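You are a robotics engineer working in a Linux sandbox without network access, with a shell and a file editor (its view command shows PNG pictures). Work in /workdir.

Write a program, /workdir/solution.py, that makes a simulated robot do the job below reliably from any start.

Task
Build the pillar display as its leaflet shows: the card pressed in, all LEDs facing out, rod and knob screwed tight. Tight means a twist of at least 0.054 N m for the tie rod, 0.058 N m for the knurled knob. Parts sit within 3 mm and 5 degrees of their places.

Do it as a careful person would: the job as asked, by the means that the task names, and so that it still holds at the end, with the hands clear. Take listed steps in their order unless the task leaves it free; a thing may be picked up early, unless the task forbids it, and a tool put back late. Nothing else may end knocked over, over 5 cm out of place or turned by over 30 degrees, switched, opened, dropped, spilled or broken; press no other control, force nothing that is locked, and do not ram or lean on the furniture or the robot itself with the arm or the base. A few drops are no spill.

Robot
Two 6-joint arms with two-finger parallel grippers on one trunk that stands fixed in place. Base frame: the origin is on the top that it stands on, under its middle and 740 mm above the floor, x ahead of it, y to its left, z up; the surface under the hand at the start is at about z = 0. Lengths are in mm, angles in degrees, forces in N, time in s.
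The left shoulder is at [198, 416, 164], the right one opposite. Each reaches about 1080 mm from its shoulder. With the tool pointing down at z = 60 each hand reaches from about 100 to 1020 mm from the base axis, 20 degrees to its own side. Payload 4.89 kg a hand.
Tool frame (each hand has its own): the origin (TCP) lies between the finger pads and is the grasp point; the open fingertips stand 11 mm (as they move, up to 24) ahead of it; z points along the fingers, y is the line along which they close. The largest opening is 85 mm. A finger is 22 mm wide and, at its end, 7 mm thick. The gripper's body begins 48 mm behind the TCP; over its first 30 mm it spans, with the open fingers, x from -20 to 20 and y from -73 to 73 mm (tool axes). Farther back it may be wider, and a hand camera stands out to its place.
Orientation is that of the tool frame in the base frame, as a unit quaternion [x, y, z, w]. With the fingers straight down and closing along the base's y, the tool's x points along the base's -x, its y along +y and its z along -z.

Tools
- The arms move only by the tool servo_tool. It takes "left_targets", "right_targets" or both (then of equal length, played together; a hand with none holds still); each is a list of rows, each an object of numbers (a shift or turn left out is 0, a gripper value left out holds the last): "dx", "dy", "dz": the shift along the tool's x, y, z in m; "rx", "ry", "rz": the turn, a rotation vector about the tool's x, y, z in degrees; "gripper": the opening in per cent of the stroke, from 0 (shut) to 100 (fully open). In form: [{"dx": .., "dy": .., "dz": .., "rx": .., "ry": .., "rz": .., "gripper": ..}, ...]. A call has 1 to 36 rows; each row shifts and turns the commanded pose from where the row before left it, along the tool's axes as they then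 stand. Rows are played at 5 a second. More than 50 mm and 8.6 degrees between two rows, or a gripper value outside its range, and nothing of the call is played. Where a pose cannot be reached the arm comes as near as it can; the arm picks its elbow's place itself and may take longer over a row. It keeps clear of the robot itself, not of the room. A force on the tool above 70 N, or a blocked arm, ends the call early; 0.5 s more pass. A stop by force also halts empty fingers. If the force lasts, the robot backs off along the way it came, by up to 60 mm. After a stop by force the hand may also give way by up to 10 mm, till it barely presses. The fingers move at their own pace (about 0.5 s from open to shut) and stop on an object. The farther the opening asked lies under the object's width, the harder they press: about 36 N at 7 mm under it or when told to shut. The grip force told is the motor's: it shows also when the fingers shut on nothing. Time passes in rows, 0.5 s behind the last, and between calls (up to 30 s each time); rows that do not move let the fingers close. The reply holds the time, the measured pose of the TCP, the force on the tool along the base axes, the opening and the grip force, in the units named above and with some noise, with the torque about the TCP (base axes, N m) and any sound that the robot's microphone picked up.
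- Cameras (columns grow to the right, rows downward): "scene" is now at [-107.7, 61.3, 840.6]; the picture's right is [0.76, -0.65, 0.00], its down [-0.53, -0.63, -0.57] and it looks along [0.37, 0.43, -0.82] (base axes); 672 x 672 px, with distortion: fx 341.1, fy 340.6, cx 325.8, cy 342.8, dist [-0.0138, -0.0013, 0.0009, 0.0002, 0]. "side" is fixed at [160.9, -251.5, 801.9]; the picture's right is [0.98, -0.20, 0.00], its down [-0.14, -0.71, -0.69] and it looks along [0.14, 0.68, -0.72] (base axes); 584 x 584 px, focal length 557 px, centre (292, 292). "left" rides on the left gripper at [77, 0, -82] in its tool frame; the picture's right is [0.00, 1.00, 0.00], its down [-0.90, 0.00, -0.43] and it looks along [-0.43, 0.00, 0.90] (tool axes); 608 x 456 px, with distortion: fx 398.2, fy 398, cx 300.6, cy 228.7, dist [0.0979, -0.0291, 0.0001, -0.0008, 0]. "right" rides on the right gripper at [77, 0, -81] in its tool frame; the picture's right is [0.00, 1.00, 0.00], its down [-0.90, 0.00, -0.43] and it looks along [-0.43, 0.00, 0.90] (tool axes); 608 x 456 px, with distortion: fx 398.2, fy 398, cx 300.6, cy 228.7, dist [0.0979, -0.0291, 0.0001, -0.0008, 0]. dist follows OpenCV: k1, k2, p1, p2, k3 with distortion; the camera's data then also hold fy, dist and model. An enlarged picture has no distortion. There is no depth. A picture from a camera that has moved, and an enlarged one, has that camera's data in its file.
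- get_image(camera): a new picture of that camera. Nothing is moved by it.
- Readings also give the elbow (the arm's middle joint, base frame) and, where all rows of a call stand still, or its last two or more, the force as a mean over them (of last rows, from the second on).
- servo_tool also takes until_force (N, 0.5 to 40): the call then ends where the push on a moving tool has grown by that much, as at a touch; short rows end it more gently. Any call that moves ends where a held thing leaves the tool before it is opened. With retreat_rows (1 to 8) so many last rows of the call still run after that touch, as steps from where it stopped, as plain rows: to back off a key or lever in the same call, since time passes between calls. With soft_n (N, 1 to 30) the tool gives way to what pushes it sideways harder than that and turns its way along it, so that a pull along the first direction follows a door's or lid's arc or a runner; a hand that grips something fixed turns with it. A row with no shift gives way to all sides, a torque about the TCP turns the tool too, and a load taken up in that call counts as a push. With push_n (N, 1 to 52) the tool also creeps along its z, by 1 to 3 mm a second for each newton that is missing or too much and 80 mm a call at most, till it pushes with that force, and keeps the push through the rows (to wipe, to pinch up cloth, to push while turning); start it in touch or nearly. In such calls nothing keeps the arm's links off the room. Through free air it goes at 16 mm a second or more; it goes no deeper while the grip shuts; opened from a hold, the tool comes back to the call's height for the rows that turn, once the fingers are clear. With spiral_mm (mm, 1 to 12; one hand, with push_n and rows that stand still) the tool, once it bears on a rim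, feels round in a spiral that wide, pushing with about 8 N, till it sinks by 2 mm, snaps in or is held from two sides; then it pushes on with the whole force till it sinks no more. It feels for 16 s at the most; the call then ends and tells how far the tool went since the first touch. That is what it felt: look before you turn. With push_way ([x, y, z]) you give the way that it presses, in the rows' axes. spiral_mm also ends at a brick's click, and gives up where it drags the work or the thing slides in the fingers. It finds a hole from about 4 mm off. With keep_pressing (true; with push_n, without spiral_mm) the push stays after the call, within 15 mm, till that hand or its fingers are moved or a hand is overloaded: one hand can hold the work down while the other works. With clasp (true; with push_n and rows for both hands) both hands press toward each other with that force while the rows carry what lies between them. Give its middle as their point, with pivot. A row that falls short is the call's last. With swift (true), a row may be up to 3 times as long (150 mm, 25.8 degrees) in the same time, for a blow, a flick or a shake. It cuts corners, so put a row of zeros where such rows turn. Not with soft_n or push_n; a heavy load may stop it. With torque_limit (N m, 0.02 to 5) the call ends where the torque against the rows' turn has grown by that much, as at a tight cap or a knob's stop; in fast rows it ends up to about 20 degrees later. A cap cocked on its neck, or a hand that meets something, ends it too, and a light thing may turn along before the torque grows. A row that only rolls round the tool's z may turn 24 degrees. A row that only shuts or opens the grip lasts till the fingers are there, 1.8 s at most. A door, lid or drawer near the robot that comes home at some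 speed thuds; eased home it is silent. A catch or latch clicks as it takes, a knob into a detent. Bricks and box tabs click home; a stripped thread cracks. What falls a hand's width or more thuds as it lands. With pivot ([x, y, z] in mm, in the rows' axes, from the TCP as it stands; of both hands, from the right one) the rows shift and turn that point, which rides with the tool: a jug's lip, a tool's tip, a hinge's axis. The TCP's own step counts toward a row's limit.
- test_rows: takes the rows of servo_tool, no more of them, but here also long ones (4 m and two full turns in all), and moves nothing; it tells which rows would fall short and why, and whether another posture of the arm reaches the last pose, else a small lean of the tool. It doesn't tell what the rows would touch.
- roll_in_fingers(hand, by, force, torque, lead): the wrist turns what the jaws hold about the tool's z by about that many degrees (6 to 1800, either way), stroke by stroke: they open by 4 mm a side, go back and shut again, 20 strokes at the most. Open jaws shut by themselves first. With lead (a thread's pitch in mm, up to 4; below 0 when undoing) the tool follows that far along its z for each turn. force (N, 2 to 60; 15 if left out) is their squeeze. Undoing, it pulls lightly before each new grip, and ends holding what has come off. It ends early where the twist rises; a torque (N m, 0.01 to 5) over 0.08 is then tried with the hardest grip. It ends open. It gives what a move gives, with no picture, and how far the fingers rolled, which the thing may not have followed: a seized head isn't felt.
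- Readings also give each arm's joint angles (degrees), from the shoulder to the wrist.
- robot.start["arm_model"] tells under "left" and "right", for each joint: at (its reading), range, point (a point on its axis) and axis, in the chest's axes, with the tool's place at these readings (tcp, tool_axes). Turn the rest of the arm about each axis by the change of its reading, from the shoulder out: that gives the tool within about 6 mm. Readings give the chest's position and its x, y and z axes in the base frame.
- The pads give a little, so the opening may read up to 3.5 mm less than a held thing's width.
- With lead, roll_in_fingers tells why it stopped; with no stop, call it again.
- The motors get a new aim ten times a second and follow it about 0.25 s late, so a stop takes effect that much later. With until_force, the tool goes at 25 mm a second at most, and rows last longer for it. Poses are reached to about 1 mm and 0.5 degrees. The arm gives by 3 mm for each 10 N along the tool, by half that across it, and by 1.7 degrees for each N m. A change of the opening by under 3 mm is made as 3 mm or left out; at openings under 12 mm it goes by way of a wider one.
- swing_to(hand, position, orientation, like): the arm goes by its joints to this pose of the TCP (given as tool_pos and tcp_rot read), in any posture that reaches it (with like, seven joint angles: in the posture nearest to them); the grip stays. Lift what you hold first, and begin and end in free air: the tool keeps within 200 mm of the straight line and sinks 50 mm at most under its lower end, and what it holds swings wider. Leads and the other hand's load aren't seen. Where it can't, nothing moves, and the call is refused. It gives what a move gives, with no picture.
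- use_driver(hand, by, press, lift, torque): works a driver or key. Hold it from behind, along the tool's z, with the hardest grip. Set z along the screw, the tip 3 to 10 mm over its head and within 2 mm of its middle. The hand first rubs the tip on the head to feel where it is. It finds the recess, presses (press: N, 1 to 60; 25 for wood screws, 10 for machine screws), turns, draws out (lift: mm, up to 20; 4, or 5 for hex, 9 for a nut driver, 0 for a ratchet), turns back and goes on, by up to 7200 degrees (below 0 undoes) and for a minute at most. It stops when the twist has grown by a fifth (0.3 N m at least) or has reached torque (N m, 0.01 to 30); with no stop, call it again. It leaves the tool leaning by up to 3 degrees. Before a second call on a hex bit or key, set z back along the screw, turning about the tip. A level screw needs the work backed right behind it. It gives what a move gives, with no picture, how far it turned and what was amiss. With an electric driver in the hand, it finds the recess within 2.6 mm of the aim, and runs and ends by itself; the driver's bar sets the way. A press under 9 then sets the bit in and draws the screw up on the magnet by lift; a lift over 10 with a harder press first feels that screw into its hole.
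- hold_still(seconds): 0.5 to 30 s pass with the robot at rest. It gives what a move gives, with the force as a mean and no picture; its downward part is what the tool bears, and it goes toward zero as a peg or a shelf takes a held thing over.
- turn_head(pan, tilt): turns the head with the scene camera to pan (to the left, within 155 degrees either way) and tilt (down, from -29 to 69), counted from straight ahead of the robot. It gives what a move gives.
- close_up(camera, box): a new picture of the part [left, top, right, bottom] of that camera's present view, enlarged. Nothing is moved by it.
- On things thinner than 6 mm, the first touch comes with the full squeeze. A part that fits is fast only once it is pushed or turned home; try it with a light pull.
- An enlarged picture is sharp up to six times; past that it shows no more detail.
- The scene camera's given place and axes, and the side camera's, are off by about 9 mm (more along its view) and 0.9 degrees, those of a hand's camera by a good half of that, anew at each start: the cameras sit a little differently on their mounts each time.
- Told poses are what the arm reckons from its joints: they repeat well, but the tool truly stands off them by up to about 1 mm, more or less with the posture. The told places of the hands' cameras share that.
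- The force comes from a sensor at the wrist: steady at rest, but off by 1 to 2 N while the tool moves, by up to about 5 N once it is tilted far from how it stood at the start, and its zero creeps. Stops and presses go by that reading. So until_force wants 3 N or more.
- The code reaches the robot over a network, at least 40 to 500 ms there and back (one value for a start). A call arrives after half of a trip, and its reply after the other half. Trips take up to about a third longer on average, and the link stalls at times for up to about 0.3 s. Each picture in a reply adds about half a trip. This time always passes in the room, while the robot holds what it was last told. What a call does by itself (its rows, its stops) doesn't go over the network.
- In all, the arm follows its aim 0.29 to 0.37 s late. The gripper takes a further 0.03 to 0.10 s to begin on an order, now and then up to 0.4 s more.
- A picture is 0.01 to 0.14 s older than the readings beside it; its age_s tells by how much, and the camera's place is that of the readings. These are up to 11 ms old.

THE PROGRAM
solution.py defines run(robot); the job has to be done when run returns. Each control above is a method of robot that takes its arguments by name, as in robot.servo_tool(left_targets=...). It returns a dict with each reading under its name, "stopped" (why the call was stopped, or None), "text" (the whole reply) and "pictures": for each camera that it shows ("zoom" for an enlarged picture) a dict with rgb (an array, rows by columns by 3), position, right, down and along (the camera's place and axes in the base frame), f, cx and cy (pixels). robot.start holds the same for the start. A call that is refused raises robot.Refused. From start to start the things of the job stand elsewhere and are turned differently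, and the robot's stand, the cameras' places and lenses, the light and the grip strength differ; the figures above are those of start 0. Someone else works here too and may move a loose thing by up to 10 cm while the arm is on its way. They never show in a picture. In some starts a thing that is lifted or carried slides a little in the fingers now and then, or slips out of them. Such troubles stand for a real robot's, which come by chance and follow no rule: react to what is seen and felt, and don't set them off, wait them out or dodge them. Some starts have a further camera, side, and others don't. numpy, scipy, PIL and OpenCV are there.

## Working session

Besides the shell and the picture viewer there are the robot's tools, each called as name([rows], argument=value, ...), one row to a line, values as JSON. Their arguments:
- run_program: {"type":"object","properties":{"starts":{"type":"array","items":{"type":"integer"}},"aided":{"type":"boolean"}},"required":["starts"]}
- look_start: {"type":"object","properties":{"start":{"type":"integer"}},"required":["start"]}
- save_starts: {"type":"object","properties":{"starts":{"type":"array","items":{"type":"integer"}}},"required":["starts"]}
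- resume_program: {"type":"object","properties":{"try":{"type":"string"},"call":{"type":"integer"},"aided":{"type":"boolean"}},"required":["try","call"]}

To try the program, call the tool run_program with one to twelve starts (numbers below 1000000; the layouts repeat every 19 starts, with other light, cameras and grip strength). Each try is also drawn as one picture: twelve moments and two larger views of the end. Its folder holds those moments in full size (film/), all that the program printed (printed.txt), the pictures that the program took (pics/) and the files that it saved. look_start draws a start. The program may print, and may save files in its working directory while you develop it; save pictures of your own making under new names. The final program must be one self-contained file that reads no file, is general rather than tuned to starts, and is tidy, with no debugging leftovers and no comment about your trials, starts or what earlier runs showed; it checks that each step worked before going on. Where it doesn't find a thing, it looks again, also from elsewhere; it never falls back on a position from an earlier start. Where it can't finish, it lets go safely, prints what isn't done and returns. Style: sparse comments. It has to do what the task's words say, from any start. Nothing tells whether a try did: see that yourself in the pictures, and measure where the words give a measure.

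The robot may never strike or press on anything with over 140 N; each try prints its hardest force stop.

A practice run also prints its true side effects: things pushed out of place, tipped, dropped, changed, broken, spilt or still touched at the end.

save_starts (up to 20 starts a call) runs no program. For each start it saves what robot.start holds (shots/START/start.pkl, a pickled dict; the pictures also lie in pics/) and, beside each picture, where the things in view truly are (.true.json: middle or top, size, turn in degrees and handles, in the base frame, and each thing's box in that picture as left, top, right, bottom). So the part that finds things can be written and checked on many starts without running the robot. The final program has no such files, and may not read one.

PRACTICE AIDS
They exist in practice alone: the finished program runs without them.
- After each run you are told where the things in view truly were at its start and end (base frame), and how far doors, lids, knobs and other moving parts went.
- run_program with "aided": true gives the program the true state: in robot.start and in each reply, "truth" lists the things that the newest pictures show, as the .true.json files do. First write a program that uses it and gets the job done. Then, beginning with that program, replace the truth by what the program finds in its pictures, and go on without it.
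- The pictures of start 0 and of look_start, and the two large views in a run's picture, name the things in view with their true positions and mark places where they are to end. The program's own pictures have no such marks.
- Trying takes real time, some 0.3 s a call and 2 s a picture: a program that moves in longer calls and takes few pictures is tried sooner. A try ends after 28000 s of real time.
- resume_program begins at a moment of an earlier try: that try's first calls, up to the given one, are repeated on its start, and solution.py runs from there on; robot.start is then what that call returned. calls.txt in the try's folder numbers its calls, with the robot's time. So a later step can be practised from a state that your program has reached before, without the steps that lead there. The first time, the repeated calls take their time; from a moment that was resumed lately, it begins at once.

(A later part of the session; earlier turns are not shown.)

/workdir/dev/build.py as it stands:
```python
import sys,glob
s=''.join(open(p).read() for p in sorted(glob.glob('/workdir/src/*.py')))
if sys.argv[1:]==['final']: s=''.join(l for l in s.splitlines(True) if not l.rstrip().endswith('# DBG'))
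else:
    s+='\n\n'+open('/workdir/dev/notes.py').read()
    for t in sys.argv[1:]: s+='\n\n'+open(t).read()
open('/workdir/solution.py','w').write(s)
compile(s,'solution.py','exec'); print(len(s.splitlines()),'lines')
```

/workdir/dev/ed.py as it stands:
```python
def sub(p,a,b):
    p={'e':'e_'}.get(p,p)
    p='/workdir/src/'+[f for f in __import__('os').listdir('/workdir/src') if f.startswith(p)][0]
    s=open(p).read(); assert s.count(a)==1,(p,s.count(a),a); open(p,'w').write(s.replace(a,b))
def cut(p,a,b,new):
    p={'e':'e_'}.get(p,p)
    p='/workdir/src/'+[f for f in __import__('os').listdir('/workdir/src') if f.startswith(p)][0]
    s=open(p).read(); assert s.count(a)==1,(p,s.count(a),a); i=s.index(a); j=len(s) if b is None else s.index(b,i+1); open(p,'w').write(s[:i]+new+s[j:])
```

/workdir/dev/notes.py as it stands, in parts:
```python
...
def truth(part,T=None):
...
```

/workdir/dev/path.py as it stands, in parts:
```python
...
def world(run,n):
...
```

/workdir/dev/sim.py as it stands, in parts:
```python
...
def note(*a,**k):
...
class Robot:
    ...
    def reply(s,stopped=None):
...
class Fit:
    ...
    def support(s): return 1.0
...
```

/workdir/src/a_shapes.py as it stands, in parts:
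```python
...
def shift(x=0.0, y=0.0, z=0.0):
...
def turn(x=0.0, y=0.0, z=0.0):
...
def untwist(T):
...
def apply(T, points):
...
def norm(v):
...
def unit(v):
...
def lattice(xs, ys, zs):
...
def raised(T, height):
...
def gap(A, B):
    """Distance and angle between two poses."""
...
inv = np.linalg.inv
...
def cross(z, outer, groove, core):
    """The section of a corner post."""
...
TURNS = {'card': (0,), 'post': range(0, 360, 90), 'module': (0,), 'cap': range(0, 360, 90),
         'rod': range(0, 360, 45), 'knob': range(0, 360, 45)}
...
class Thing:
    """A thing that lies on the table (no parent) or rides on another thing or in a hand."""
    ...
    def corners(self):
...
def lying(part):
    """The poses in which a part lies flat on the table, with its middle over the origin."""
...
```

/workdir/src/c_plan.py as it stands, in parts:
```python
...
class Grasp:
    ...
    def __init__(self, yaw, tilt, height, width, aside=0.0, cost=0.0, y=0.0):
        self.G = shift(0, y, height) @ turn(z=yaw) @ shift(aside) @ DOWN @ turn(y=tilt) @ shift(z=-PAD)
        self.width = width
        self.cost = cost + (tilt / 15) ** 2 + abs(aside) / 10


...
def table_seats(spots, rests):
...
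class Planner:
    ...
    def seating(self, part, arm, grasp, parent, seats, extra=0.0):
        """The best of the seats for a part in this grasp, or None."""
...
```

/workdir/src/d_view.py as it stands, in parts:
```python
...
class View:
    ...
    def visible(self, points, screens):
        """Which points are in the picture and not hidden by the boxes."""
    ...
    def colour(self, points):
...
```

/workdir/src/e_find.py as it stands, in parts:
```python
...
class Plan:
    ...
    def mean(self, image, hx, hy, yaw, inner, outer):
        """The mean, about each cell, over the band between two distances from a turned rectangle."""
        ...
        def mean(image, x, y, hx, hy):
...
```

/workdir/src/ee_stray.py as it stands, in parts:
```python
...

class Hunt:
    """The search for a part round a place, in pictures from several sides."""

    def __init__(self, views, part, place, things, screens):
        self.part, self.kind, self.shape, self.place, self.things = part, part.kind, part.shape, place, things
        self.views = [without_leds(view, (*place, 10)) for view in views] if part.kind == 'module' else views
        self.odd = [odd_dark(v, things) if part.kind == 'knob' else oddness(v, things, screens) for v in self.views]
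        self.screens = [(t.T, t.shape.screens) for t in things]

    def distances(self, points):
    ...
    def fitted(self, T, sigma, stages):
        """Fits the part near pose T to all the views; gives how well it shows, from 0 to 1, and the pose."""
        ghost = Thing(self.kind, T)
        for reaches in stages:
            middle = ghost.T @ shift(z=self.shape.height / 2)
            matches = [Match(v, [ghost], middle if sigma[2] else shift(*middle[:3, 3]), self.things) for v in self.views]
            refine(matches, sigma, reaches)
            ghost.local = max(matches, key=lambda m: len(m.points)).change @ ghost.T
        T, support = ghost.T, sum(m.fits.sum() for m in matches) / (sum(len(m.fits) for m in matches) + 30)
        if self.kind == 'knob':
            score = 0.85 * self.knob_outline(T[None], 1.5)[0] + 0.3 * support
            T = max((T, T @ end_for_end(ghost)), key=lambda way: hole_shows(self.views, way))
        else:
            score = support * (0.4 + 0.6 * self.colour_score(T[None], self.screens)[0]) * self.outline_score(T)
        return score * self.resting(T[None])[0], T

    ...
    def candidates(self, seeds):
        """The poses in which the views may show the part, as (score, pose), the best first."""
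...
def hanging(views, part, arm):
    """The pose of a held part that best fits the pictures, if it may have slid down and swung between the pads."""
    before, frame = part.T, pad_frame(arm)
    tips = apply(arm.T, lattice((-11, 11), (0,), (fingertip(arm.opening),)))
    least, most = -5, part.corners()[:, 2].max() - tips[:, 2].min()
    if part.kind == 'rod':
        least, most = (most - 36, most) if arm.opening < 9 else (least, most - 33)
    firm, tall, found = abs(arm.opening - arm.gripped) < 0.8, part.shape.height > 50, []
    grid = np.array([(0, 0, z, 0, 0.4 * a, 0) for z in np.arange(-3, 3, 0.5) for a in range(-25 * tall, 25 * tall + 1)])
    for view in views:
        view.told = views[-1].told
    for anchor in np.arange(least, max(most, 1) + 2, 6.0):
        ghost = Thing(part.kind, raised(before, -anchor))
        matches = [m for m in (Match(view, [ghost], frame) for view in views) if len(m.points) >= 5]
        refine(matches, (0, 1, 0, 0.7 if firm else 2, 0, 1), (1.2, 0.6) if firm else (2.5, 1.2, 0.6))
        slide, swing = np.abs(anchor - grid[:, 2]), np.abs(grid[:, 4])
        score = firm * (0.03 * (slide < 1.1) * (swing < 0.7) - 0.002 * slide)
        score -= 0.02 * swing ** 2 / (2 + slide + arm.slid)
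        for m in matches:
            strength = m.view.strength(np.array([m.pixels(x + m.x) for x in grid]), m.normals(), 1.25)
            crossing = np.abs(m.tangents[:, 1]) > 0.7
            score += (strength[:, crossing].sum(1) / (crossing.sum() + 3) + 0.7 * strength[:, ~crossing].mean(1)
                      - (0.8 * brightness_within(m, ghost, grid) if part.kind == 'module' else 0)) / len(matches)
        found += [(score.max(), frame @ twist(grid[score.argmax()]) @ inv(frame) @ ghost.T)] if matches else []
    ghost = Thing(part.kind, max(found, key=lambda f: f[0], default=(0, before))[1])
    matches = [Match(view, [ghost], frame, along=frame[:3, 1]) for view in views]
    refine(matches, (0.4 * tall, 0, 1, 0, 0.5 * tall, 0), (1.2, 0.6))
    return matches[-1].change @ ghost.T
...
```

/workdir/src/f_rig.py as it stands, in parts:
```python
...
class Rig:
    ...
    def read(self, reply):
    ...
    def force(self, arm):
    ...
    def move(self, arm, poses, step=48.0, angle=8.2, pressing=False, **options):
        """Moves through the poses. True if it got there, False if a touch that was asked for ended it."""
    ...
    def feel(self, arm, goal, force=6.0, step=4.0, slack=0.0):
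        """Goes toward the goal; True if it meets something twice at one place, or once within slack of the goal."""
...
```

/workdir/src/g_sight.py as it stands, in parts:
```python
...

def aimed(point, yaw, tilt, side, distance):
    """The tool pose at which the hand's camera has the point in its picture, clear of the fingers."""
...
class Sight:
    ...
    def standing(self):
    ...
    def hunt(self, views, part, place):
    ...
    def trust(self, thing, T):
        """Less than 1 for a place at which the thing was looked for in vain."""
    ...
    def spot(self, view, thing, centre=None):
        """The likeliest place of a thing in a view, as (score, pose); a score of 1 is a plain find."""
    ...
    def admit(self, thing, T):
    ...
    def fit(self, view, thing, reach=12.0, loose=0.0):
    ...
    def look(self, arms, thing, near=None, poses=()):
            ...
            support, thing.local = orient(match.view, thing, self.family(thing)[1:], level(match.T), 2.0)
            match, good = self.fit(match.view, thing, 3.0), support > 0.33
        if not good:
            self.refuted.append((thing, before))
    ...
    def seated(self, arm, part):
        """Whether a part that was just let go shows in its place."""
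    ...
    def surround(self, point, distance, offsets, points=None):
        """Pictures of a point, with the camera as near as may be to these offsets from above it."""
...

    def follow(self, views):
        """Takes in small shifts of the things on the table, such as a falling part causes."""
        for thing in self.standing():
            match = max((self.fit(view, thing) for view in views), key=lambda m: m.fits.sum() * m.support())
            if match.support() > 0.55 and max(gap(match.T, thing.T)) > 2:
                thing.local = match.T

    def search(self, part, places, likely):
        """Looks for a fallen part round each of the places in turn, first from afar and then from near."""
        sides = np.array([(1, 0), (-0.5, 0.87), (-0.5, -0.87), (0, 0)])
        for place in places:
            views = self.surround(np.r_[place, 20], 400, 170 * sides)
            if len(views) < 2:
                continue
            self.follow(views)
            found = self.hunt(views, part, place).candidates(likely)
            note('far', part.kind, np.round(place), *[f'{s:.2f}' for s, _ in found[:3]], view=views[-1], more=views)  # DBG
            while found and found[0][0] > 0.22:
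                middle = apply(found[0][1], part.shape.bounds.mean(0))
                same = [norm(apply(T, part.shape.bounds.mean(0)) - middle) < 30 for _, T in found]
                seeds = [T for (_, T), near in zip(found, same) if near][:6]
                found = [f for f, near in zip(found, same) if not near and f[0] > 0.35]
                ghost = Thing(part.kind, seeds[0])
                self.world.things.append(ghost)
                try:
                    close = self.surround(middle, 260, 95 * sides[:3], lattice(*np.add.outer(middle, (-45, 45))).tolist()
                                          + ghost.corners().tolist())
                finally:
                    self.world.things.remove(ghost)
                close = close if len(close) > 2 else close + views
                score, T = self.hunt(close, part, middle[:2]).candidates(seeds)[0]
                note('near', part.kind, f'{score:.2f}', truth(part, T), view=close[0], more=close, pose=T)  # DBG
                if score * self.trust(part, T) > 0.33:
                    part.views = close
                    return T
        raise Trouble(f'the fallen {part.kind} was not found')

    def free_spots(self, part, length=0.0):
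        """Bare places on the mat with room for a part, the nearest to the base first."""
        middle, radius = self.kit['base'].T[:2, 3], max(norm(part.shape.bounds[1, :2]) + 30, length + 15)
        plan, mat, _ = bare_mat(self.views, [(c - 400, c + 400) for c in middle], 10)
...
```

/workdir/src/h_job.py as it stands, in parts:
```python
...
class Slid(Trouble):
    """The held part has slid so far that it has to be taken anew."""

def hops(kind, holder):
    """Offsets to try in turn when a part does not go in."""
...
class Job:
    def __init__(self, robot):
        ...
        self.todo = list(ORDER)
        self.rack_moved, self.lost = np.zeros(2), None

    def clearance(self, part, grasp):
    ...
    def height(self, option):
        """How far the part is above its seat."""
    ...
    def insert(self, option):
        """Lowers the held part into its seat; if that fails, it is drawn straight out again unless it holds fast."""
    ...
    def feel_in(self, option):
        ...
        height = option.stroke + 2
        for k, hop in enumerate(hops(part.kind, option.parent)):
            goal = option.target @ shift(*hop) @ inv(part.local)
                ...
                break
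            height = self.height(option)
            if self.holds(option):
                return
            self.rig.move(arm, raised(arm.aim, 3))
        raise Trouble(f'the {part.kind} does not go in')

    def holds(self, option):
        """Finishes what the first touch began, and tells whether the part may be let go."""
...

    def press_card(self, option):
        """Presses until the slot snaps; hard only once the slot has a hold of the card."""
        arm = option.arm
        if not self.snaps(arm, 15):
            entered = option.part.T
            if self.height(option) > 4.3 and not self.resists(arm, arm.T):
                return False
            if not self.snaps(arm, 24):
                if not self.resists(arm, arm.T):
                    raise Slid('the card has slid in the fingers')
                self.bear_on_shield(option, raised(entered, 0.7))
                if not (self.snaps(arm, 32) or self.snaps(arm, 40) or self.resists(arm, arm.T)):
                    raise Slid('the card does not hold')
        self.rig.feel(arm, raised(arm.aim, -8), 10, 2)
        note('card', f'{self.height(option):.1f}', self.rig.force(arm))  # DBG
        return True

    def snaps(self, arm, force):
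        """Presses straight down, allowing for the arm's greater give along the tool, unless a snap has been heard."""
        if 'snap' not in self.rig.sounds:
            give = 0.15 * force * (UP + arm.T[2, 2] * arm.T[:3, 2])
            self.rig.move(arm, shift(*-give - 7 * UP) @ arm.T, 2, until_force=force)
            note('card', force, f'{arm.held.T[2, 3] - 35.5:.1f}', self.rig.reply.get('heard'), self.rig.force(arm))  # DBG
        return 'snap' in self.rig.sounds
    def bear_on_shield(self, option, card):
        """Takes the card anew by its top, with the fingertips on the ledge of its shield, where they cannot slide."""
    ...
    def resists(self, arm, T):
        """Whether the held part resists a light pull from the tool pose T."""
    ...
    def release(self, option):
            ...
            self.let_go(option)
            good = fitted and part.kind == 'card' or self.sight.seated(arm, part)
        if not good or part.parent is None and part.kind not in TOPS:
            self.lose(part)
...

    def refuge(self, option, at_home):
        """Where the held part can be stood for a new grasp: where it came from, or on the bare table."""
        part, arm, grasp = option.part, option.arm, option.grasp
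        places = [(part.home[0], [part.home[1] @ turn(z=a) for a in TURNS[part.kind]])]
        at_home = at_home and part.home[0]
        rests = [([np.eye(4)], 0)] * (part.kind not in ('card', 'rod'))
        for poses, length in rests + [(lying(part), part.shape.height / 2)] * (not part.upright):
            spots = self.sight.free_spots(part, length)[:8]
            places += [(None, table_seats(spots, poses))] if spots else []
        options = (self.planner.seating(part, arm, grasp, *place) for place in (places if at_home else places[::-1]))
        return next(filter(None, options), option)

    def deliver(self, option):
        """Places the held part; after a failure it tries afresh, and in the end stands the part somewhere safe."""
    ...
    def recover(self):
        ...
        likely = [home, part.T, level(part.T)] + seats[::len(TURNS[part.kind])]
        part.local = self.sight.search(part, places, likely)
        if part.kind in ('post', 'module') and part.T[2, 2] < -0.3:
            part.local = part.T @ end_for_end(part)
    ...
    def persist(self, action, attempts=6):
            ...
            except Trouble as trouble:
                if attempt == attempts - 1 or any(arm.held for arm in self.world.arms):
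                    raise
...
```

View /tmp/a.png

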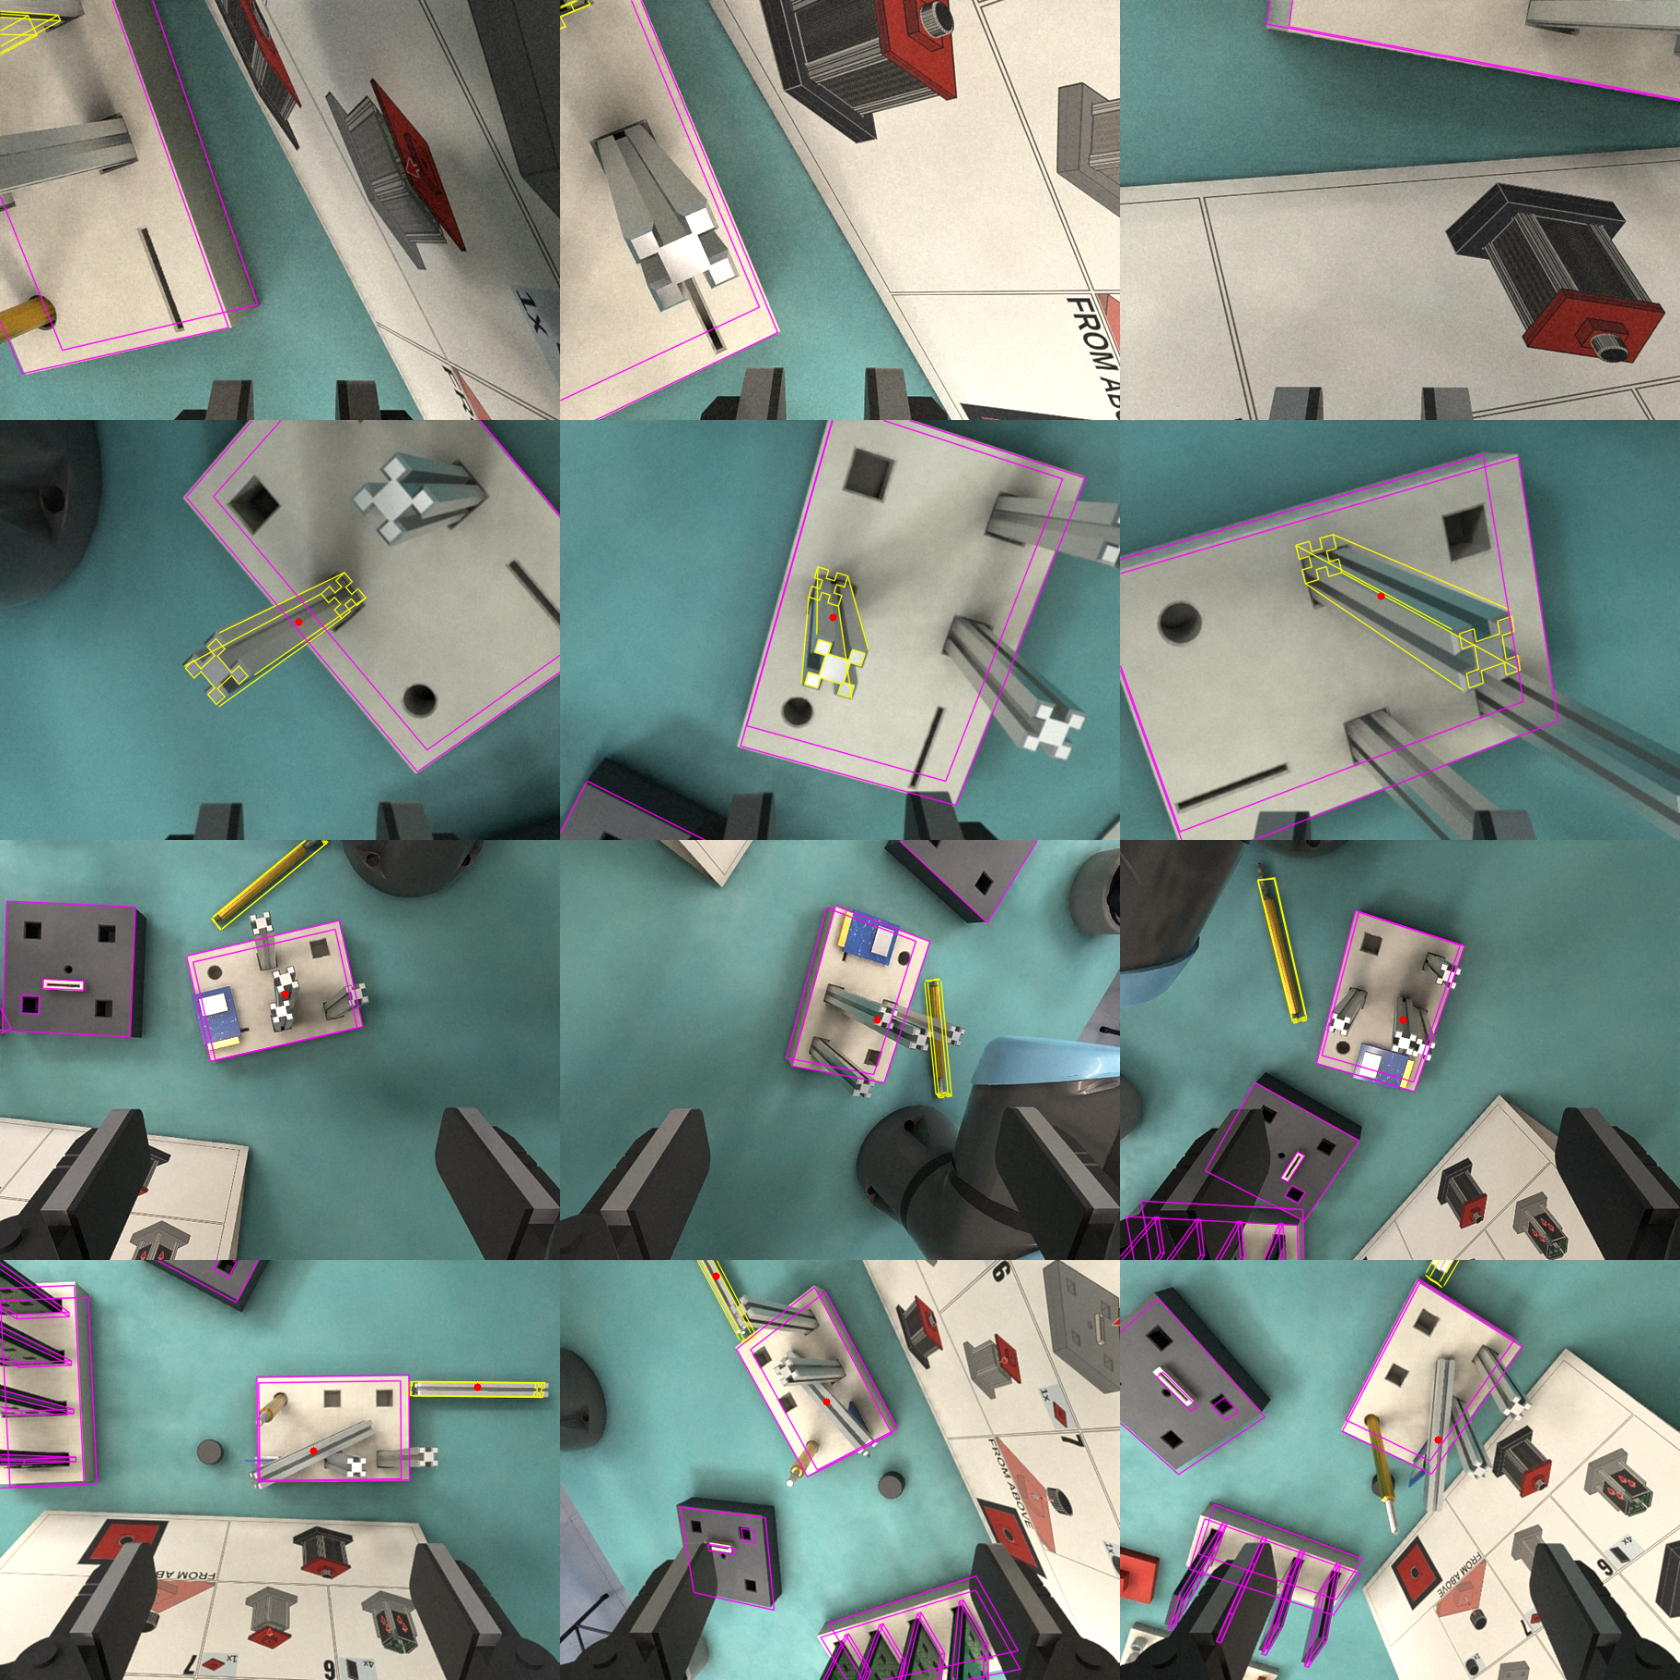

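```bash
cd /workdir; export OMP_NUM_THREADS=1 OPENBLAS_NUM_THREADS=1; python3 dev/hunt_show.py 43_78_40 37_56_25;  grep " rod " /tmp/h_all.txt | cut -c1-130; tail -n +127 /tmp/h_all.txt | cut -c1-130
```

```text
43_78_40 0.49 [243.94  57.82   5.95] [([226.0, 38.0, 6.0], 90)] colour 0.98 outline 0.97
37_56_25 0.52 [354.54 381.32  37.56] [([356.0, 383.0, 37.0], 95)] colour 0.96 outline 1.00
34 47 31 rod drop [19] | 0.70 d1.0 a0.1 | 0.53 d17.8 a0.4 | top  4s
34 51 28 rod drop [17] | 0.39 d3.3 a0.4 | 0.33 d8.6 a1.8 | top  5s
34 52 43 rod drop [62] | 0.62 d2.0 a1.3 | 0.39 d17.8 a1.1 | top  4s
35 48 28 rod far [8] | 0.54 d1.8 a0.3 | 0.43 d7.7 a0.7 | top  4s
35 48 29 rod near [8] | 0.69 d1.5 a0.4 | 0.27 d8.6 a0.2 | top  4s
37 56 24 rod far [95] | 0.50 d3.3 a0.1 | 0.44 d12.2 a0.9 | top  5s
37 56 25 rod near [95] | 0.53 d2.3 a0.6 | 0.49 d24.4 a2.7 | top  5s
38 64 25 rod far [8] | 0.63 d0.8 a0.2 | 0.50 d7.1 a0.4 | top  4s
38 64 26 rod near [8] | 0.74 d0.6 a0.3 | 0.35 d7.5 a0.3 | top  4s
43 78 39 rod far [90] | 0.33 d1.2 a0.0 | 0.31 d27.1 a0.0 | top  5s
43 78 40 rod near [90] | 0.48 d0.4 a0.0 | 0.49 d26.7 a0.0 | top 0.49 d26.7 a0.0 7s
43 78 87 module far [90] | 0.62 d2.1 a0.0 | 0.42 d8.6 a6.5 | top  9s
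43 78 88 module near [90] | 0.57 d0.8 a0.0 | 0.28 d7.7 a0.0 | top  11s
```

View /tmp/a.png

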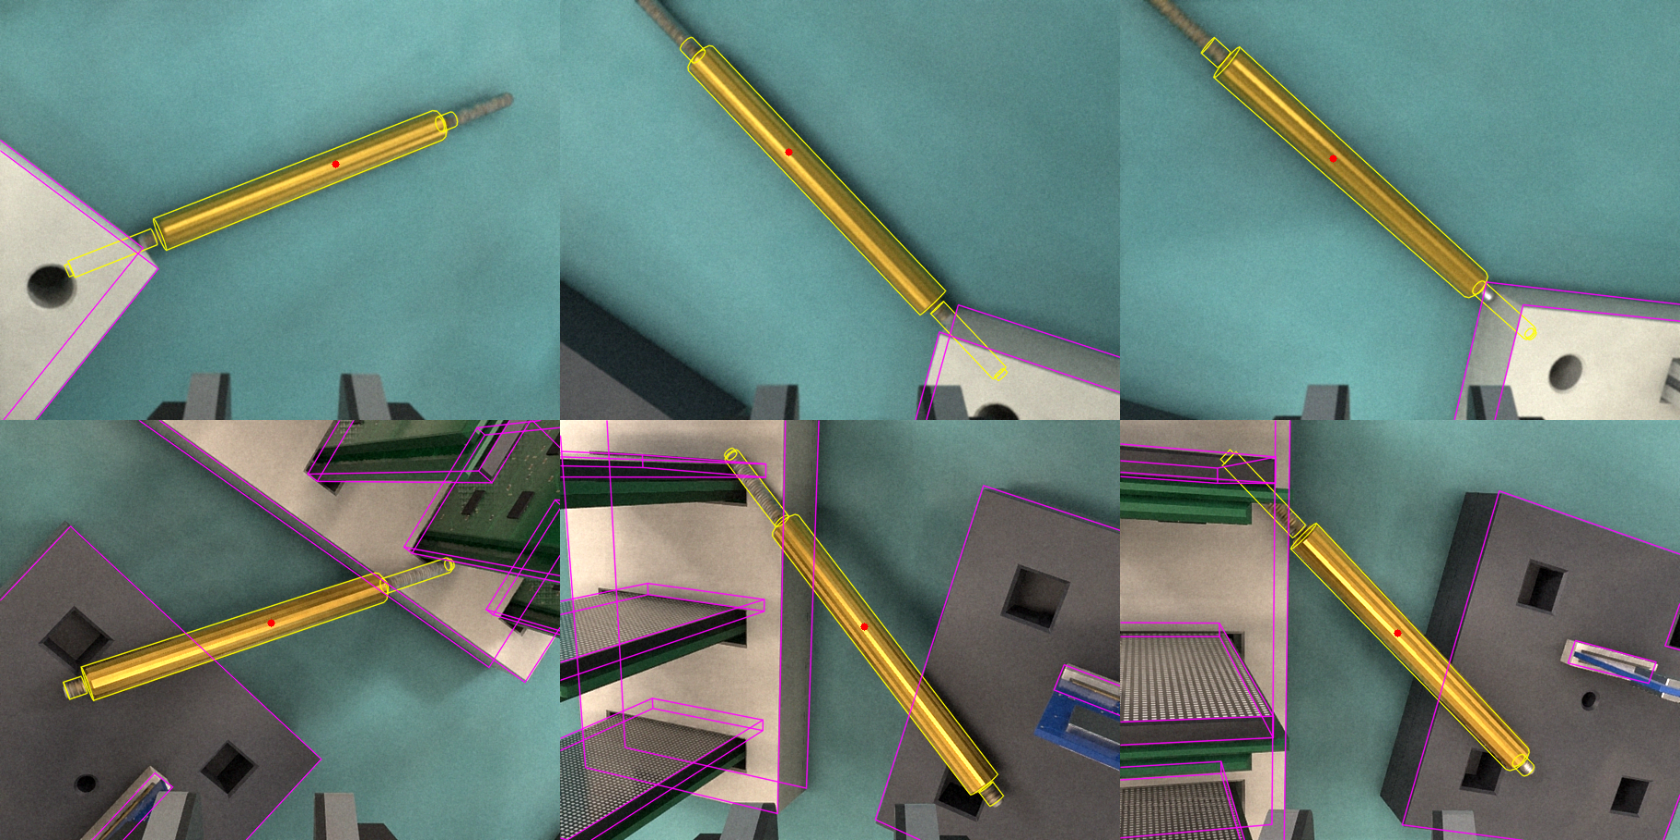

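```bash
cd /workdir; export OMP_NUM_THREADS=1 OPENBLAS_NUM_THREADS=1; python3 - <<'E'
import sys; sys.path.insert(0,'dev')
from ed import *
sub('ee', '''class Hunt:
''', '''def thread_shows(views, T, screens):
    """How plainly the long thread of the rod at pose T stands out from what is on both sides of it."""
    points, total = apply(T, lattice((0,), (0,), range(135, 155, 2))), 0.0
    for view in views:
        aside = 5.5 * unit(np.cross(T[:3, 2], points[0] - view.T[:3, 3]))
        middle, left, right = (np.log(view.colour(points + side * aside)) for side in (0, 1, -1))
        contrast = np.minimum(norm(middle - left), norm(middle - right))
        total += (np.minimum(contrast, 0.3) * view.visible(points, screens)).mean()
    return total


class Hunt:
''')
sub('ee', '''        if self.kind == 'knob':
            score = 0.85''', '''        if self.kind == 'rod':
            T = max((T, T @ shift(z=130.1) @ turn(y=180)), key=lambda way: thread_shows(self.views, way, self.screens))
        if self.kind == 'knob':
            score = 0.85''')
cut('g', "    def follow(self, views):", "    def free_spots", '''    def follow(self, views):
        """Takes in shifts of the things on the table, such as a falling part causes."""
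        for thing in self.standing():
            def best_fit():
                return max((self.fit(view, thing) for view in views), key=lambda m: m.fits.sum() * m.support())
            before, match = thing.local, best_fit()
            if match.support() < 0.45 and len(match.points) > 40:
                score, T = max((self.spot(view, thing, before[:2, 3]) for view in views), key=lambda f: f[0])
                if score > 0.7:
                    self.admit(thing, T)
                    match = best_fit()
            thing.local = match.T if match.support() > 0.55 and max(gap(match.T, before)) > 2 else before
            note('follow', thing.kind, f'{match.support():.2f}', untwist(inv(before) @ thing.T)) if thing.local is not before else 0  # DBG

    def sightings(self, part, place, likely, sides):
        """Looks for a part round a place, first from afar and then from near; yields (score, pose, views)."""
        views = self.surround(np.r_[place, 20], 400, 170 * np.r_[sides, [(0, 0)]])
        if len(views) < 2:
            return
        self.follow(views)
        found = self.hunt(views, part, place).candidates(likely)
        note('far', part.kind, np.round(place), *[f'{s:.2f}' for s, _ in found[:3]], view=views[-1], more=views)  # DBG
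        while found and found[0][0] > 0.2:
            middle = apply(found[0][1], part.shape.bounds.mean(0))
            same = [norm(apply(T, part.shape.bounds.mean(0)) - middle) < 30 for _, T in found]
            seeds = [T for (_, T), near in zip(found, same) if near][:6]
            found = [f for f, near in zip(found, same) if not near and f[0] > 0.3]
            ghost = Thing(part.kind, seeds[0])
            self.world.things.append(ghost)
            try:
                frame = np.r_[lattice(*np.add.outer(middle, (-45, 45))), ghost.corners()]
                close = self.surround(middle, 260, 95 * sides, frame)
            finally:
                self.world.things.remove(ghost)
            close = close if len(close) > 2 else close + views
            score, T = self.hunt(close, part, middle[:2]).candidates(seeds)[0]
            note('near', part.kind, f'{score:.2f}', truth(part, T), view=close[0], more=close, pose=T)  # DBG
            yield score * self.trust(part, T), T, close

    def search(self, part, places, likely):
        """Looks for a fallen part round each of the places in turn; gives its pose and the views that show it."""
        best = (0.0, None, [])
        for k, place in enumerate(places + places[:1]):
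            sides = np.array([turn(z=a + 60 * k)[:2, 0] for a in (0, 120, 240)])
            for sighting in self.sightings(part, place, likely, sides):
                best = max(best, sighting, key=lambda s: s[0])
                if best[0] > 0.3:
                    break
            if best[0] > max(0.3 - 0.04 * k, 0.17):
                return best[1:]
        raise Hopeless(f'the fallen {part.kind} was not found')

''')
sub('g', '''def aimed(point''', '''class Hopeless(Trouble):
    """Trying again would not help."""


def aimed(point''')
sub('h', "        part.local = self.sight.search(part, places, likely)\n", "        part.local, part.views = self.sight.search(part, places, likely)\n")
sub('h', "                if attempt == attempts - 1 or any(arm.held for arm in self.world.arms):", "                if attempt == attempts - 1 or isinstance(trouble, Hopeless) or any(arm.held for arm in self.world.arms):")
sub('g', "            match, good = self.fit(match.view, thing, 3.0), support > 0.33\n", "            match = self.fit(match.view, thing, 3.0)\n            good = support > 0.33 or match.support() > 0.75\n")
E
tail -n +129 /tmp/h_all.txt | cut -c1-130; python3 dev/hunt_test.py rod
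```

```text
43 78 90 module far [90] | 0.70 d1.3 a0.0 | 0.46 d8.1 a8.2 | top  10s
43 78 91 module near [90] | 0.50 d0.8 a0.0 | 0.28 d8.7 a6.7 | top  10s
43 78 93 module far [90] | 0.67 d1.7 a0.0 | 0.39 d7.5 a9.2 | top  9s
34 47 31 rod drop [19] | 0.70 d1.0 a0.1 | 0.52 d9.2 a0.4 | top  4s
34 51 28 rod drop [17] | 0.39 d3.3 a0.4 | 0.33 d8.6 a1.8 | top  5s
34 52 43 rod drop [62] | 0.62 d2.0 a1.3 | 0.36 d10.9 a0.3 | top  4s
35 48 28 rod far [8] | 0.54 d1.8 a0.3 | 0.43 d7.7 a0.7 | top  5s
35 48 29 rod near [8] | 0.69 d1.5 a0.4 | 0.27 d8.6 a0.2 | top  5s
37 56 24 rod far [95] | 0.50 d3.3 a0.1 | 0.44 d12.2 a0.9 | top  5s
37 56 25 rod near [95] | 0.53 d2.3 a0.6 | 0.49 d24.0 a2.4 | top  5s
38 64 25 rod far [8] | 0.63 d0.8 a0.2 | 0.50 d7.1 a0.4 | top  4s
38 64 26 rod near [8] | 0.74 d0.6 a0.3 | 0.35 d7.5 a0.3 | top  5s
43 78 39 rod far [90] | 0.33 d1.2 a0.0 | 0.23 d8.4 a0.0 | top  5s
43 78 40 rod near [90] | 0.48 d0.4 a0.0 | 0.37 d18.1 a0.0 | top  7s
43 80 37 rod far [93] | 0.54 d2.7 a0.0 | 0.24 d8.7 a0.4 | top  5s
43 80 38 rod near [93] | 0.61 d1.0 a0.1 | 0.36 d19.8 a0.3 | top  5s
43 80 43 rod far [90] | 0.38 d2.2 a0.0 | 0.20 d19.7 a4.4 | top  6s
43 80 44 rod near [90] | 0.45 d1.6 a0.0 | 0.33 d8.8 a0.0 | top  8s
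```

```bash
cd /workdir; grep -v " spot \| cal \| orient " runs/043_start58/log.txt | sed -n 12,110p | cut -c1-150 | grep -v "^[0-9]* over" | head -70
```

```text
155 pin card 0.00 [-0.67  0.09 -0.09 -0.52  0.13  0.03] TRUE [1.1 0.  0.6] tilt 1 n=131 s=0.87 [-0.62  0.31 -0.09 -0.52  0.13  0.03] #9
162 seize card False 6.9 [ 0.15  0.13 -0.24 -0.07  0.06 -0.39] [-1.73 -0.43 -0.05]
164 hand card 1 [ 0.24  0.01 -0.26 -0.   -0.19  0.  ] TRUE [ 0.3 -0.3 -0.3] tilt 1 n=120 s=0.00 [0. 0. 0. 0. 0. 0.] #10
167 INJECT drop card [278. 131. 271.]
171 dropped card [275.8  135.02 213.69]
174 trouble injected
194 far card [276. 135.] 0.77 0.76 0.76 #11
219 near card 0.60 TRUE [-0.2  0.2  0.1] tilt 90 #12
219 found card None True 0 [252.7  137.91   3.27  87.46  19.3   19.61] TRUE [-0.2  0.2  0.1] tilt 90
219 choose card left 32.2 base [ 0. 17. 36.] 40 45
256 eye left 5 [ 0.13  3.01  1.16  0.16 -0.15 -0.12  0.14 -0.03 -0.11 -0.01] 0.16
256 eye left 5 [ 0.13  3.    1.16  0.16 -0.15 -0.12  0.    0.   -0.11  0.  ] 0.16
256 eye left 5 [ 0.13  3.    1.16  0.16 -0.15 -0.12  0.   -0.   -0.11 -0.  ] 0.16
267 pin2 card 0.52 [-0.38  2.3   0.74  3.54  0.33 -0.71] TRUE [-0.2  0.2  0.1] tilt 90 n=220 s=0.72 [-0.23 -0.32  0.02  0.    0.    0.  ] #18
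273 seize card False 39.9 [-0.03 -0.37 -0.01 -0.16  0.01  0.03] [ 2.29 -2.   -1.06]
285 look base n=209 s=0.93 [-0.39 -0.13  0.33  0.    0.    0.08] #19
285 hand card 1 [ 0.    0.2   0.61  0.78 -0.    0.  ] TRUE [ 0.2  0.2 -1. ] tilt 4 n=96 s=0.00 [0. 0. 0. 0. 0. 0.] #20
293 touch card True [-0.03  0.59  7.75 -0.09  0.13  0.19] [ 3.2 -3.5  1.2] TRUE [23.1 -0.8 35. ] tilt 4
293 there base n=154 s=0.85 [-0.13  0.44  0.09  0.07  0.13 -0.12] #21
296 card 15 7.9 None [ 2.2 -3.5  1.8]
298 pull 0.98 1.17
304 touch card True [ 1.82 -0.37  7.46  0.14 -0.08 -0.23] [ 3.3 -3.6  1.3] TRUE [-2.1  1.1 -0.8] tilt 5
306 card 15 7.6 None [ 2.8 -3.9  1.1]
309 pull 0.55 0.9500000000000001
315 touch card True [-2.05 -0.61  7.32 -0.02 -0.12 -0.07] [ 3.5 -3.8  0.1] TRUE [ 1.8  1.3 -0.6] tilt 5
317 card 15 7.2 None [ 3.4 -3.6 -0.3]
320 pull 0.55 0.9
325 touch card True [-0.93  1.99  6.95  0.43  0.19 -0.11] [ 3.9 -3.5  1.1] TRUE [ 0.5 -1.1 -0.3] tilt 5
327 card 15 7.2 None [ 3.4 -3.9  0.5]
330 pull -0.09 0.41000000000000003
335 touch card True [-0.95 -2.23 -1.03  0.12 -0.24 -0.04] [ 3.4 -3.2  1.4] TRUE [0.8 3.  7.7] tilt 5
337 card 15 -0.7 None [ 2.9 -3.1  1.9]
339 card 24 -0.8 None [ 2.3 -3.7  1.4]
342 pull 0.74 1.44
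345 trouble the card has slid in the fingers
348 look base n=209 s=0.93 [ 0.01  0.2  -0.13  0.    0.   -0.04] #22
348 hand card 1 [-0.01 -0.47  0.12 -0.37 -0.   -0.  ] TRUE [-0.  -0.4 -0.9] tilt 8 n=97 s=0.00 [0. 0. 0. 0. 0. 0.] #23
356 touch card True [ 0.46  0.17  7.55 -0.01 -0.03  0.29] [ 3.8 -3.8  0.6] TRUE [21.3 -2.2 35.6] tilt 8
356 there base n=134 s=0.88 [-0.01  0.27  0.35  0.08  0.12 -0.04] #24
358 card 15 7.4 None [ 2.7 -3.7  0.9]
361 pull 0.16 0.14
367 touch card True [ 1.6  -0.13  7.7   0.4  -0.   -0.13] [ 3.3 -3.8  0.8] TRUE [-1.   0.6 -1.6] tilt 8
369 card 15 7.5 None [ 2.3 -2.9  1.4]
372 pull -0.06 0.6299999999999999
377 touch card True [-1.36 -0.06  7.5  -0.12 -0.06  0.18] [ 3.8 -3.7  1.1] TRUE [ 2.   0.3 -1.4] tilt 8
379 card 15 7.3 None [ 3.3 -4.4  1.5]
382 pull 0.02 0.32
388 touch card True [-1.23  2.    7.33  0.05  0.1  -0.28] [ 4.  -3.1  0.8] TRUE [ 1.8 -1.7 -1.2] tilt 8
390 card 15 7.1 None [ 3.1 -3.1  1.2]
393 pull -0.14 0.72
398 touch card True [-0.8  -2.07  0.09 -0.11  0.04  0.13] [ 4.2 -3.2 -0.6] TRUE [1.4 2.3 6. ] tilt 8
400 card 15 -1.0 None [ 2.8 -3.4  1.5]
402 card 24 -1.0 None [ 2.4 -3.4  1.8]
405 pull 0.96 1.47
408 trouble the card has slid in the fingers
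410 look base n=209 s=0.93 [-0.07  0.03  0.33  0.    0.    0.04] #25
410 hand card 1 [-0.   -0.44  0.19 -0.37  0.   -0.  ] TRUE [ 0.1  0.2 -0.9] tilt 11 n=99 s=0.00 [0. 0. 0. 0. 0. 0.] #26
418 touch card True [-0.38 -0.67 -0.63 -0.07  0.06 -0.06] [ 3.6 -3.3 -0.1] TRUE [22.4 -0.3 42.3] tilt 11
418 there base n=116 s=0.84 [ 0.11  0.24 -0.37  0.09  0.12 -0.07] #27
420 card 15 -1.7 None [ 3.3 -3.8  1.3]
422 card 24 -3.6 None [ 4.2 -3.6 -0.4]
425 pull -0.44 0.03999999999999998
429 trouble the card has slid in the fingers
429 INJECT mover base [82. 50.] 7
431 look base n=103 s=0.14 [ 4.49 -3.33 -0.8   0.    0.   -1.2 ] #28
437 locate base [340.  42.] 1.31 #29
437 trouble the base has to be looked at again
442 hand card 1 [ -0.01 -12.08   1.13  -2.93   0.    -0.  ] TRUE [ 0.2 12.9 -0.7] tilt 64 n=116 s=0.00 [0. 0. 0. 0. 0. 0.] #30
444 hand card 2 [-0.    1.93 -1.22  3.99  0.    0.  ] TRUE [0.1 2.1 0.7] tilt 64 n=116 s=0.00 [0. 0. 0. 0. 0. 0.] #31
453 touch card True [ 0.46 -0.44  1.78 -0.03  0.16  0.08] [ 3.  -2.9 -0.3] TRUE [-0.8 79.9 -2.6] tilt 64
```

```bash
cd /workdir; export OMP_NUM_THREADS=1 OPENBLAS_NUM_THREADS=1; python3 - <<'E'
import sys; sys.path.insert(0,'dev')
from ed import *
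sub('c', "        self.width = width\n", "        self.width, self.edgewise = width, width > 35\n")
cut('h', "def hops(kind, holder):", "    rings =", '''def hops(option):
    """Offsets to try in turn when a part does not go in."""
    if option.parent is None:
        return [(0, 0)]
    if option.grasp.edgewise:
        return [(0, y * (1.4 if option.part.kind == 'card' else 3)) for y in (0, 1, -1, 2, -2, 3, -3, 4, -4)]
    if option.parent.kind == 'rack':
        return [(0, 0), (3, 0), (-3, 0), (6, 0), (-6, 0), (0, 3), (0, -3)]
    if option.part.kind == 'module':
        return [(x, y) for y in (0, 2.5, -2.5) for x in (0, 1.6, -1.6, 3.2, -3.2)]
''')
sub('h', "enumerate(hops(part.kind, option.parent))", "enumerate(hops(option))")
sub('h', """            height = self.height(option)
            if self.holds(option):
                return
            self.rig.move(arm, raised(arm.aim, 3))
""", """            height = max(self.height(option), option.stroke)
            if self.holds(option):
                return
            self.rig.move(arm, raised(arm.aim, max(height - self.height(option), 0) + 3), 10)
""")
cut('h', "    def press_card(self, option):", "    def snaps(self", '''    def press_card(self, option):
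        """Presses until the slot snaps; hard only once the slot has a hold of the card."""
        arm = option.arm
        if self.height(option) < 0.5 and 'snap' not in self.rig.sounds and not self.resists(arm, arm.T):
            return False
        if not self.snaps(arm, 15):
            entered = option.part.T
            if self.height(option) > 4.3 and not self.resists(arm, arm.T):
                return False
            if not self.snaps(arm, 24):
                if not self.resists(arm, arm.T):
                    raise Slid('the card has slid in the fingers')
                if option.grasp.edgewise:
                    return True
                self.bear_on_shield(option, raised(entered, 0.7))
                if not (self.snaps(arm, 32) or self.snaps(arm, 40) or self.resists(arm, arm.T)):
                    raise Slid('the card does not hold')
        self.rig.feel(arm, raised(arm.aim, -8), 10, 2)
        note('card', f'{self.height(option):.1f}', self.rig.force(arm))  # DBG
        self.card_home = True
        return True

''')
sub('h', "        self.rack_moved, self.lost = np.zeros(2), None\n", "        self.rack_moved, self.lost, self.card_home = np.zeros(2), None, False\n")
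sub('h', "            good = fitted and part.kind == 'card' or self.sight.seated(arm, part)\n", "            good = self.card_home if fitted and part.kind == 'card' else self.sight.seated(arm, part)\n")
cut('h', "    def refuge(self, option, at_home):", "    def deliver(", '''    def refuge(self, option, at_home):
        """Where the held part can be put for a new grasp: where it came from, or on the bare table."""
        part, (parent, seat), places = option.part, option.part.home, []
        stands = [([np.eye(4)], 0)] * (part.kind not in ('card', 'rod'))
        for rests, length in stands + [(lying(part), part.shape.height / 2)] * (part.kind != 'cap'):
            spots = self.sight.free_spots(part, length)
            places += [(None, table_seats(some, rests)) for some in (spots[:6], spots[6:]) if some]
        places.insert(0 if at_home and parent else len(places), (parent, [seat @ turn(z=a) for a in TURNS[part.kind]]))
        return next(filter(None, (self.planner.seating(part, option.arm, option.grasp, *p) for p in places)), option)

''')
sub('ee', "    firm, tall, found = abs(arm.opening - arm.gripped) < 0.8, part.shape.height > 50, []\n",
 "    firm, found = abs(arm.opening - arm.gripped) < 0.8, []\n    tall = part.shape.height > 100 or part.kind == 'card' and arm.opening < 30  # else a swing does not show\n")
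E
python3 dev/build.py; (timeout 1700 python3 dev/sim.py 54 140 > /tmp/sim1.txt 2>&1 &); tail -n +132 /tmp/h_all.txt | cut -c1-130; cat dev/inject.py
```

```text
2775 lines
43 78 94 module near [90] | 0.47 d0.8 a0.0 | 0.34 d8.5 a11.2 | top  10s
43 78 96 module far [90] | 0.68 d1.4 a0.0 | 0.41 d6.9 a10.9 | top  9s
43 78 97 module near [90] | 0.52 d0.9 a0.0 | 0.25 d9.7 a12.3 | top  10s
43 78 99 module far [90] | 0.66 d1.4 a0.0 | 0.38 d9.1 a11.1 | top  9s
43 78 100 module near [90] | 0.52 d0.9 a0.0 | 0.26 d8.9 a11.6 | top  10s
43 78 102 module far [90] | 0.67 d1.2 a0.0 | 0.33 d13.5 a13.2 | top  9s
43 78 103 module near [90] | 0.53 d0.7 a0.0 | 0.27 d8.8 a11.6 | top  9s
43 78 104 module near [90] | - | 0.15 d286.5 a84.4 | top 0.15 d286.5 a84.4 9s
43 78 106 module far [90] | 0.56 d1.5 a0.0 | 0.20 d356.0 a37.2 | top  6s
43 78 107 module near [90] | - | 0.15 d262.0 a81.1 | top 0.15 d262.0 a81.1 10s
43 78 108 module far [90] | 0.52 d1.2 a0.0 | 0.34 d8.2 a0.0 | top  10s
43 78 109 module near [90] | - | 0.21 d326.5 a93.8 | top 0.21 d326.5 a93.8 10s
43 78 110 module far [90] | 0.63 d1.8 a0.0 | 0.32 d14.1 a12.9 | top  8s
43 78 111 module near [90] | 0.50 d0.7 a0.0 | 0.26 d8.5 a11.4 | top  10s
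import copy,traceback
PLAN=dict(drop=0.2,slide=0.0,kinds=dict(card=2.5,rod=2.5,cap=2,knob=4),mover=0.15)
def run(robot):
    job=Job(robot); start_notes(job); rig=job.rig
    rng=np.random.default_rng(int(abs(robot.start['right_tool_pos'][1])*10+robot.start['pictures']['scene']['rgb'].sum()%1000))
    S=dict(mode=None,done=set(),stage='')
    take,move,aim,insert=job.take,rig.move,job.aim,job.insert
    def drop(arm):
        S['mode']=None; note('INJECT drop',arm.held.kind,np.round(arm.T[:3,3]))
        rig.servo(arm,[{'gripper':min((arm.opening+4)/0.852,100)},{},{},{},{},{}]); rig.servo(arm,[{'gripper':0}])
        raise Dropped('injected')
    def take2(o):
        part,arm,kind=o.part,o.arm,o.part.kind; S['stage']='take'; S['mode']=None
        fresh=id(part) not in S['done']; u=rng.random(); w0=(PLAN['kinds'] or {}).get(kind,1)
        if fresh and u<PLAN['slide'] and kind not in('cap','knob'):
            G=o.grasp; s=rng.uniform(0.15,1)*{'card':15,'rod':42,'post':27,'module':24}[kind]
            aside=apply(G.G,(0,0,PAD))[0]; w=rng.uniform(-1,1)*s/12
            fake=copy.copy(G); fake.G=shift(z=s)@G.G@shift(z=PAD)@turn(y=w)@shift(z=-PAD)
            if kind=='module':
                P=apply(shift(z=s)@G.G,(0,0,PAD)); w=-math.copysign(rng.uniform(0.1,0.4)*s,aside); fake.G=shift(*P)@turn(y=-w)@shift(*-P)@shift(z=s)@G.G
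            if kind=='rod' and s>26: fake.width=6
            o.grasp=fake
            try: r=take(o)
            finally: o.grasp=G
            S['done'].add(id(part)); part.local=part.local@fake.G@inv(G.G); note('INJECT slide',kind,f'{s:.0f} {w:.1f}'); return r
        r=take(o); S['done'].add(id(part))
        if fresh and rng.random()<PLAN['drop']*w0: S['mode']=rng.choice(['travel'])
        if S['mode']=='lift' : move(arm,shift(*rng.uniform(-4,4,2),rng.uniform(-15,5))@arm.aim); drop(arm)
        return r
    def move2(arm,poses,*a,**k):
        P=np.array(poses).reshape(-1,4,4)
        if S['mode']=='travel' and arm.held and len(P)>4 and norm(P[-1,:2,3]-arm.T[:2,3])>60:
            move(arm,P[:rng.integers(len(P)//4+1,len(P)*3//4+1)],*a,**k); drop(arm)
        return move(arm,poses,*a,**k)
    def insert2(o):
        if S['mode']: drop(o.arm)
        return insert(o)
    look=job.sight.look
    def look2(arms,thing,*a,**k):
        if thing not in job.sight.unchecked and (thing.kind,) not in S['done'] and rng.random()<PLAN['mover']:
            S['done'].add((thing.kind,)); d=rng.uniform(25,100)*turn(z=rng.uniform(0,360))[:2,0]; w=rng.uniform(-25,25)
            thing.local=shift(*d)@thing.local@turn(z=w); note('INJECT mover',thing.kind,d.round(),round(w))
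        return look(arms,thing,*a,**k)
    job.sight.look=look2
    job.take,rig.move,job.insert=take2,move2,insert2
    try: job.build(); print('built')
    except Trouble as t: print('Stopped',t,job.todo); note('STOP',t)
    except Exception: print(traceback.format_exc()[-900:]); note('CRASH')
    job.withdraw()
    import resource; print('MB',resource.getrusage(resource.RUSAGE_SELF).ru_maxrss//1024,'cpu',round(time.process_time()))
```

```bash
cd /workdir; pkill -f hunt_test; python3 - <<'E'
s=open('dev/inject.py').read()
s=s.replace("    job.sight.look=look2\n","""    job.sight.look=look2
    step=job.step
    def step2():
        if rig.reply['time_s']>3800: raise Hopeless('out of time')
        step()
    job.step=step2
""")
open('dev/inject.py','w').write(s)
E
python3 dev/build.py
```

```text
2775 lines
```

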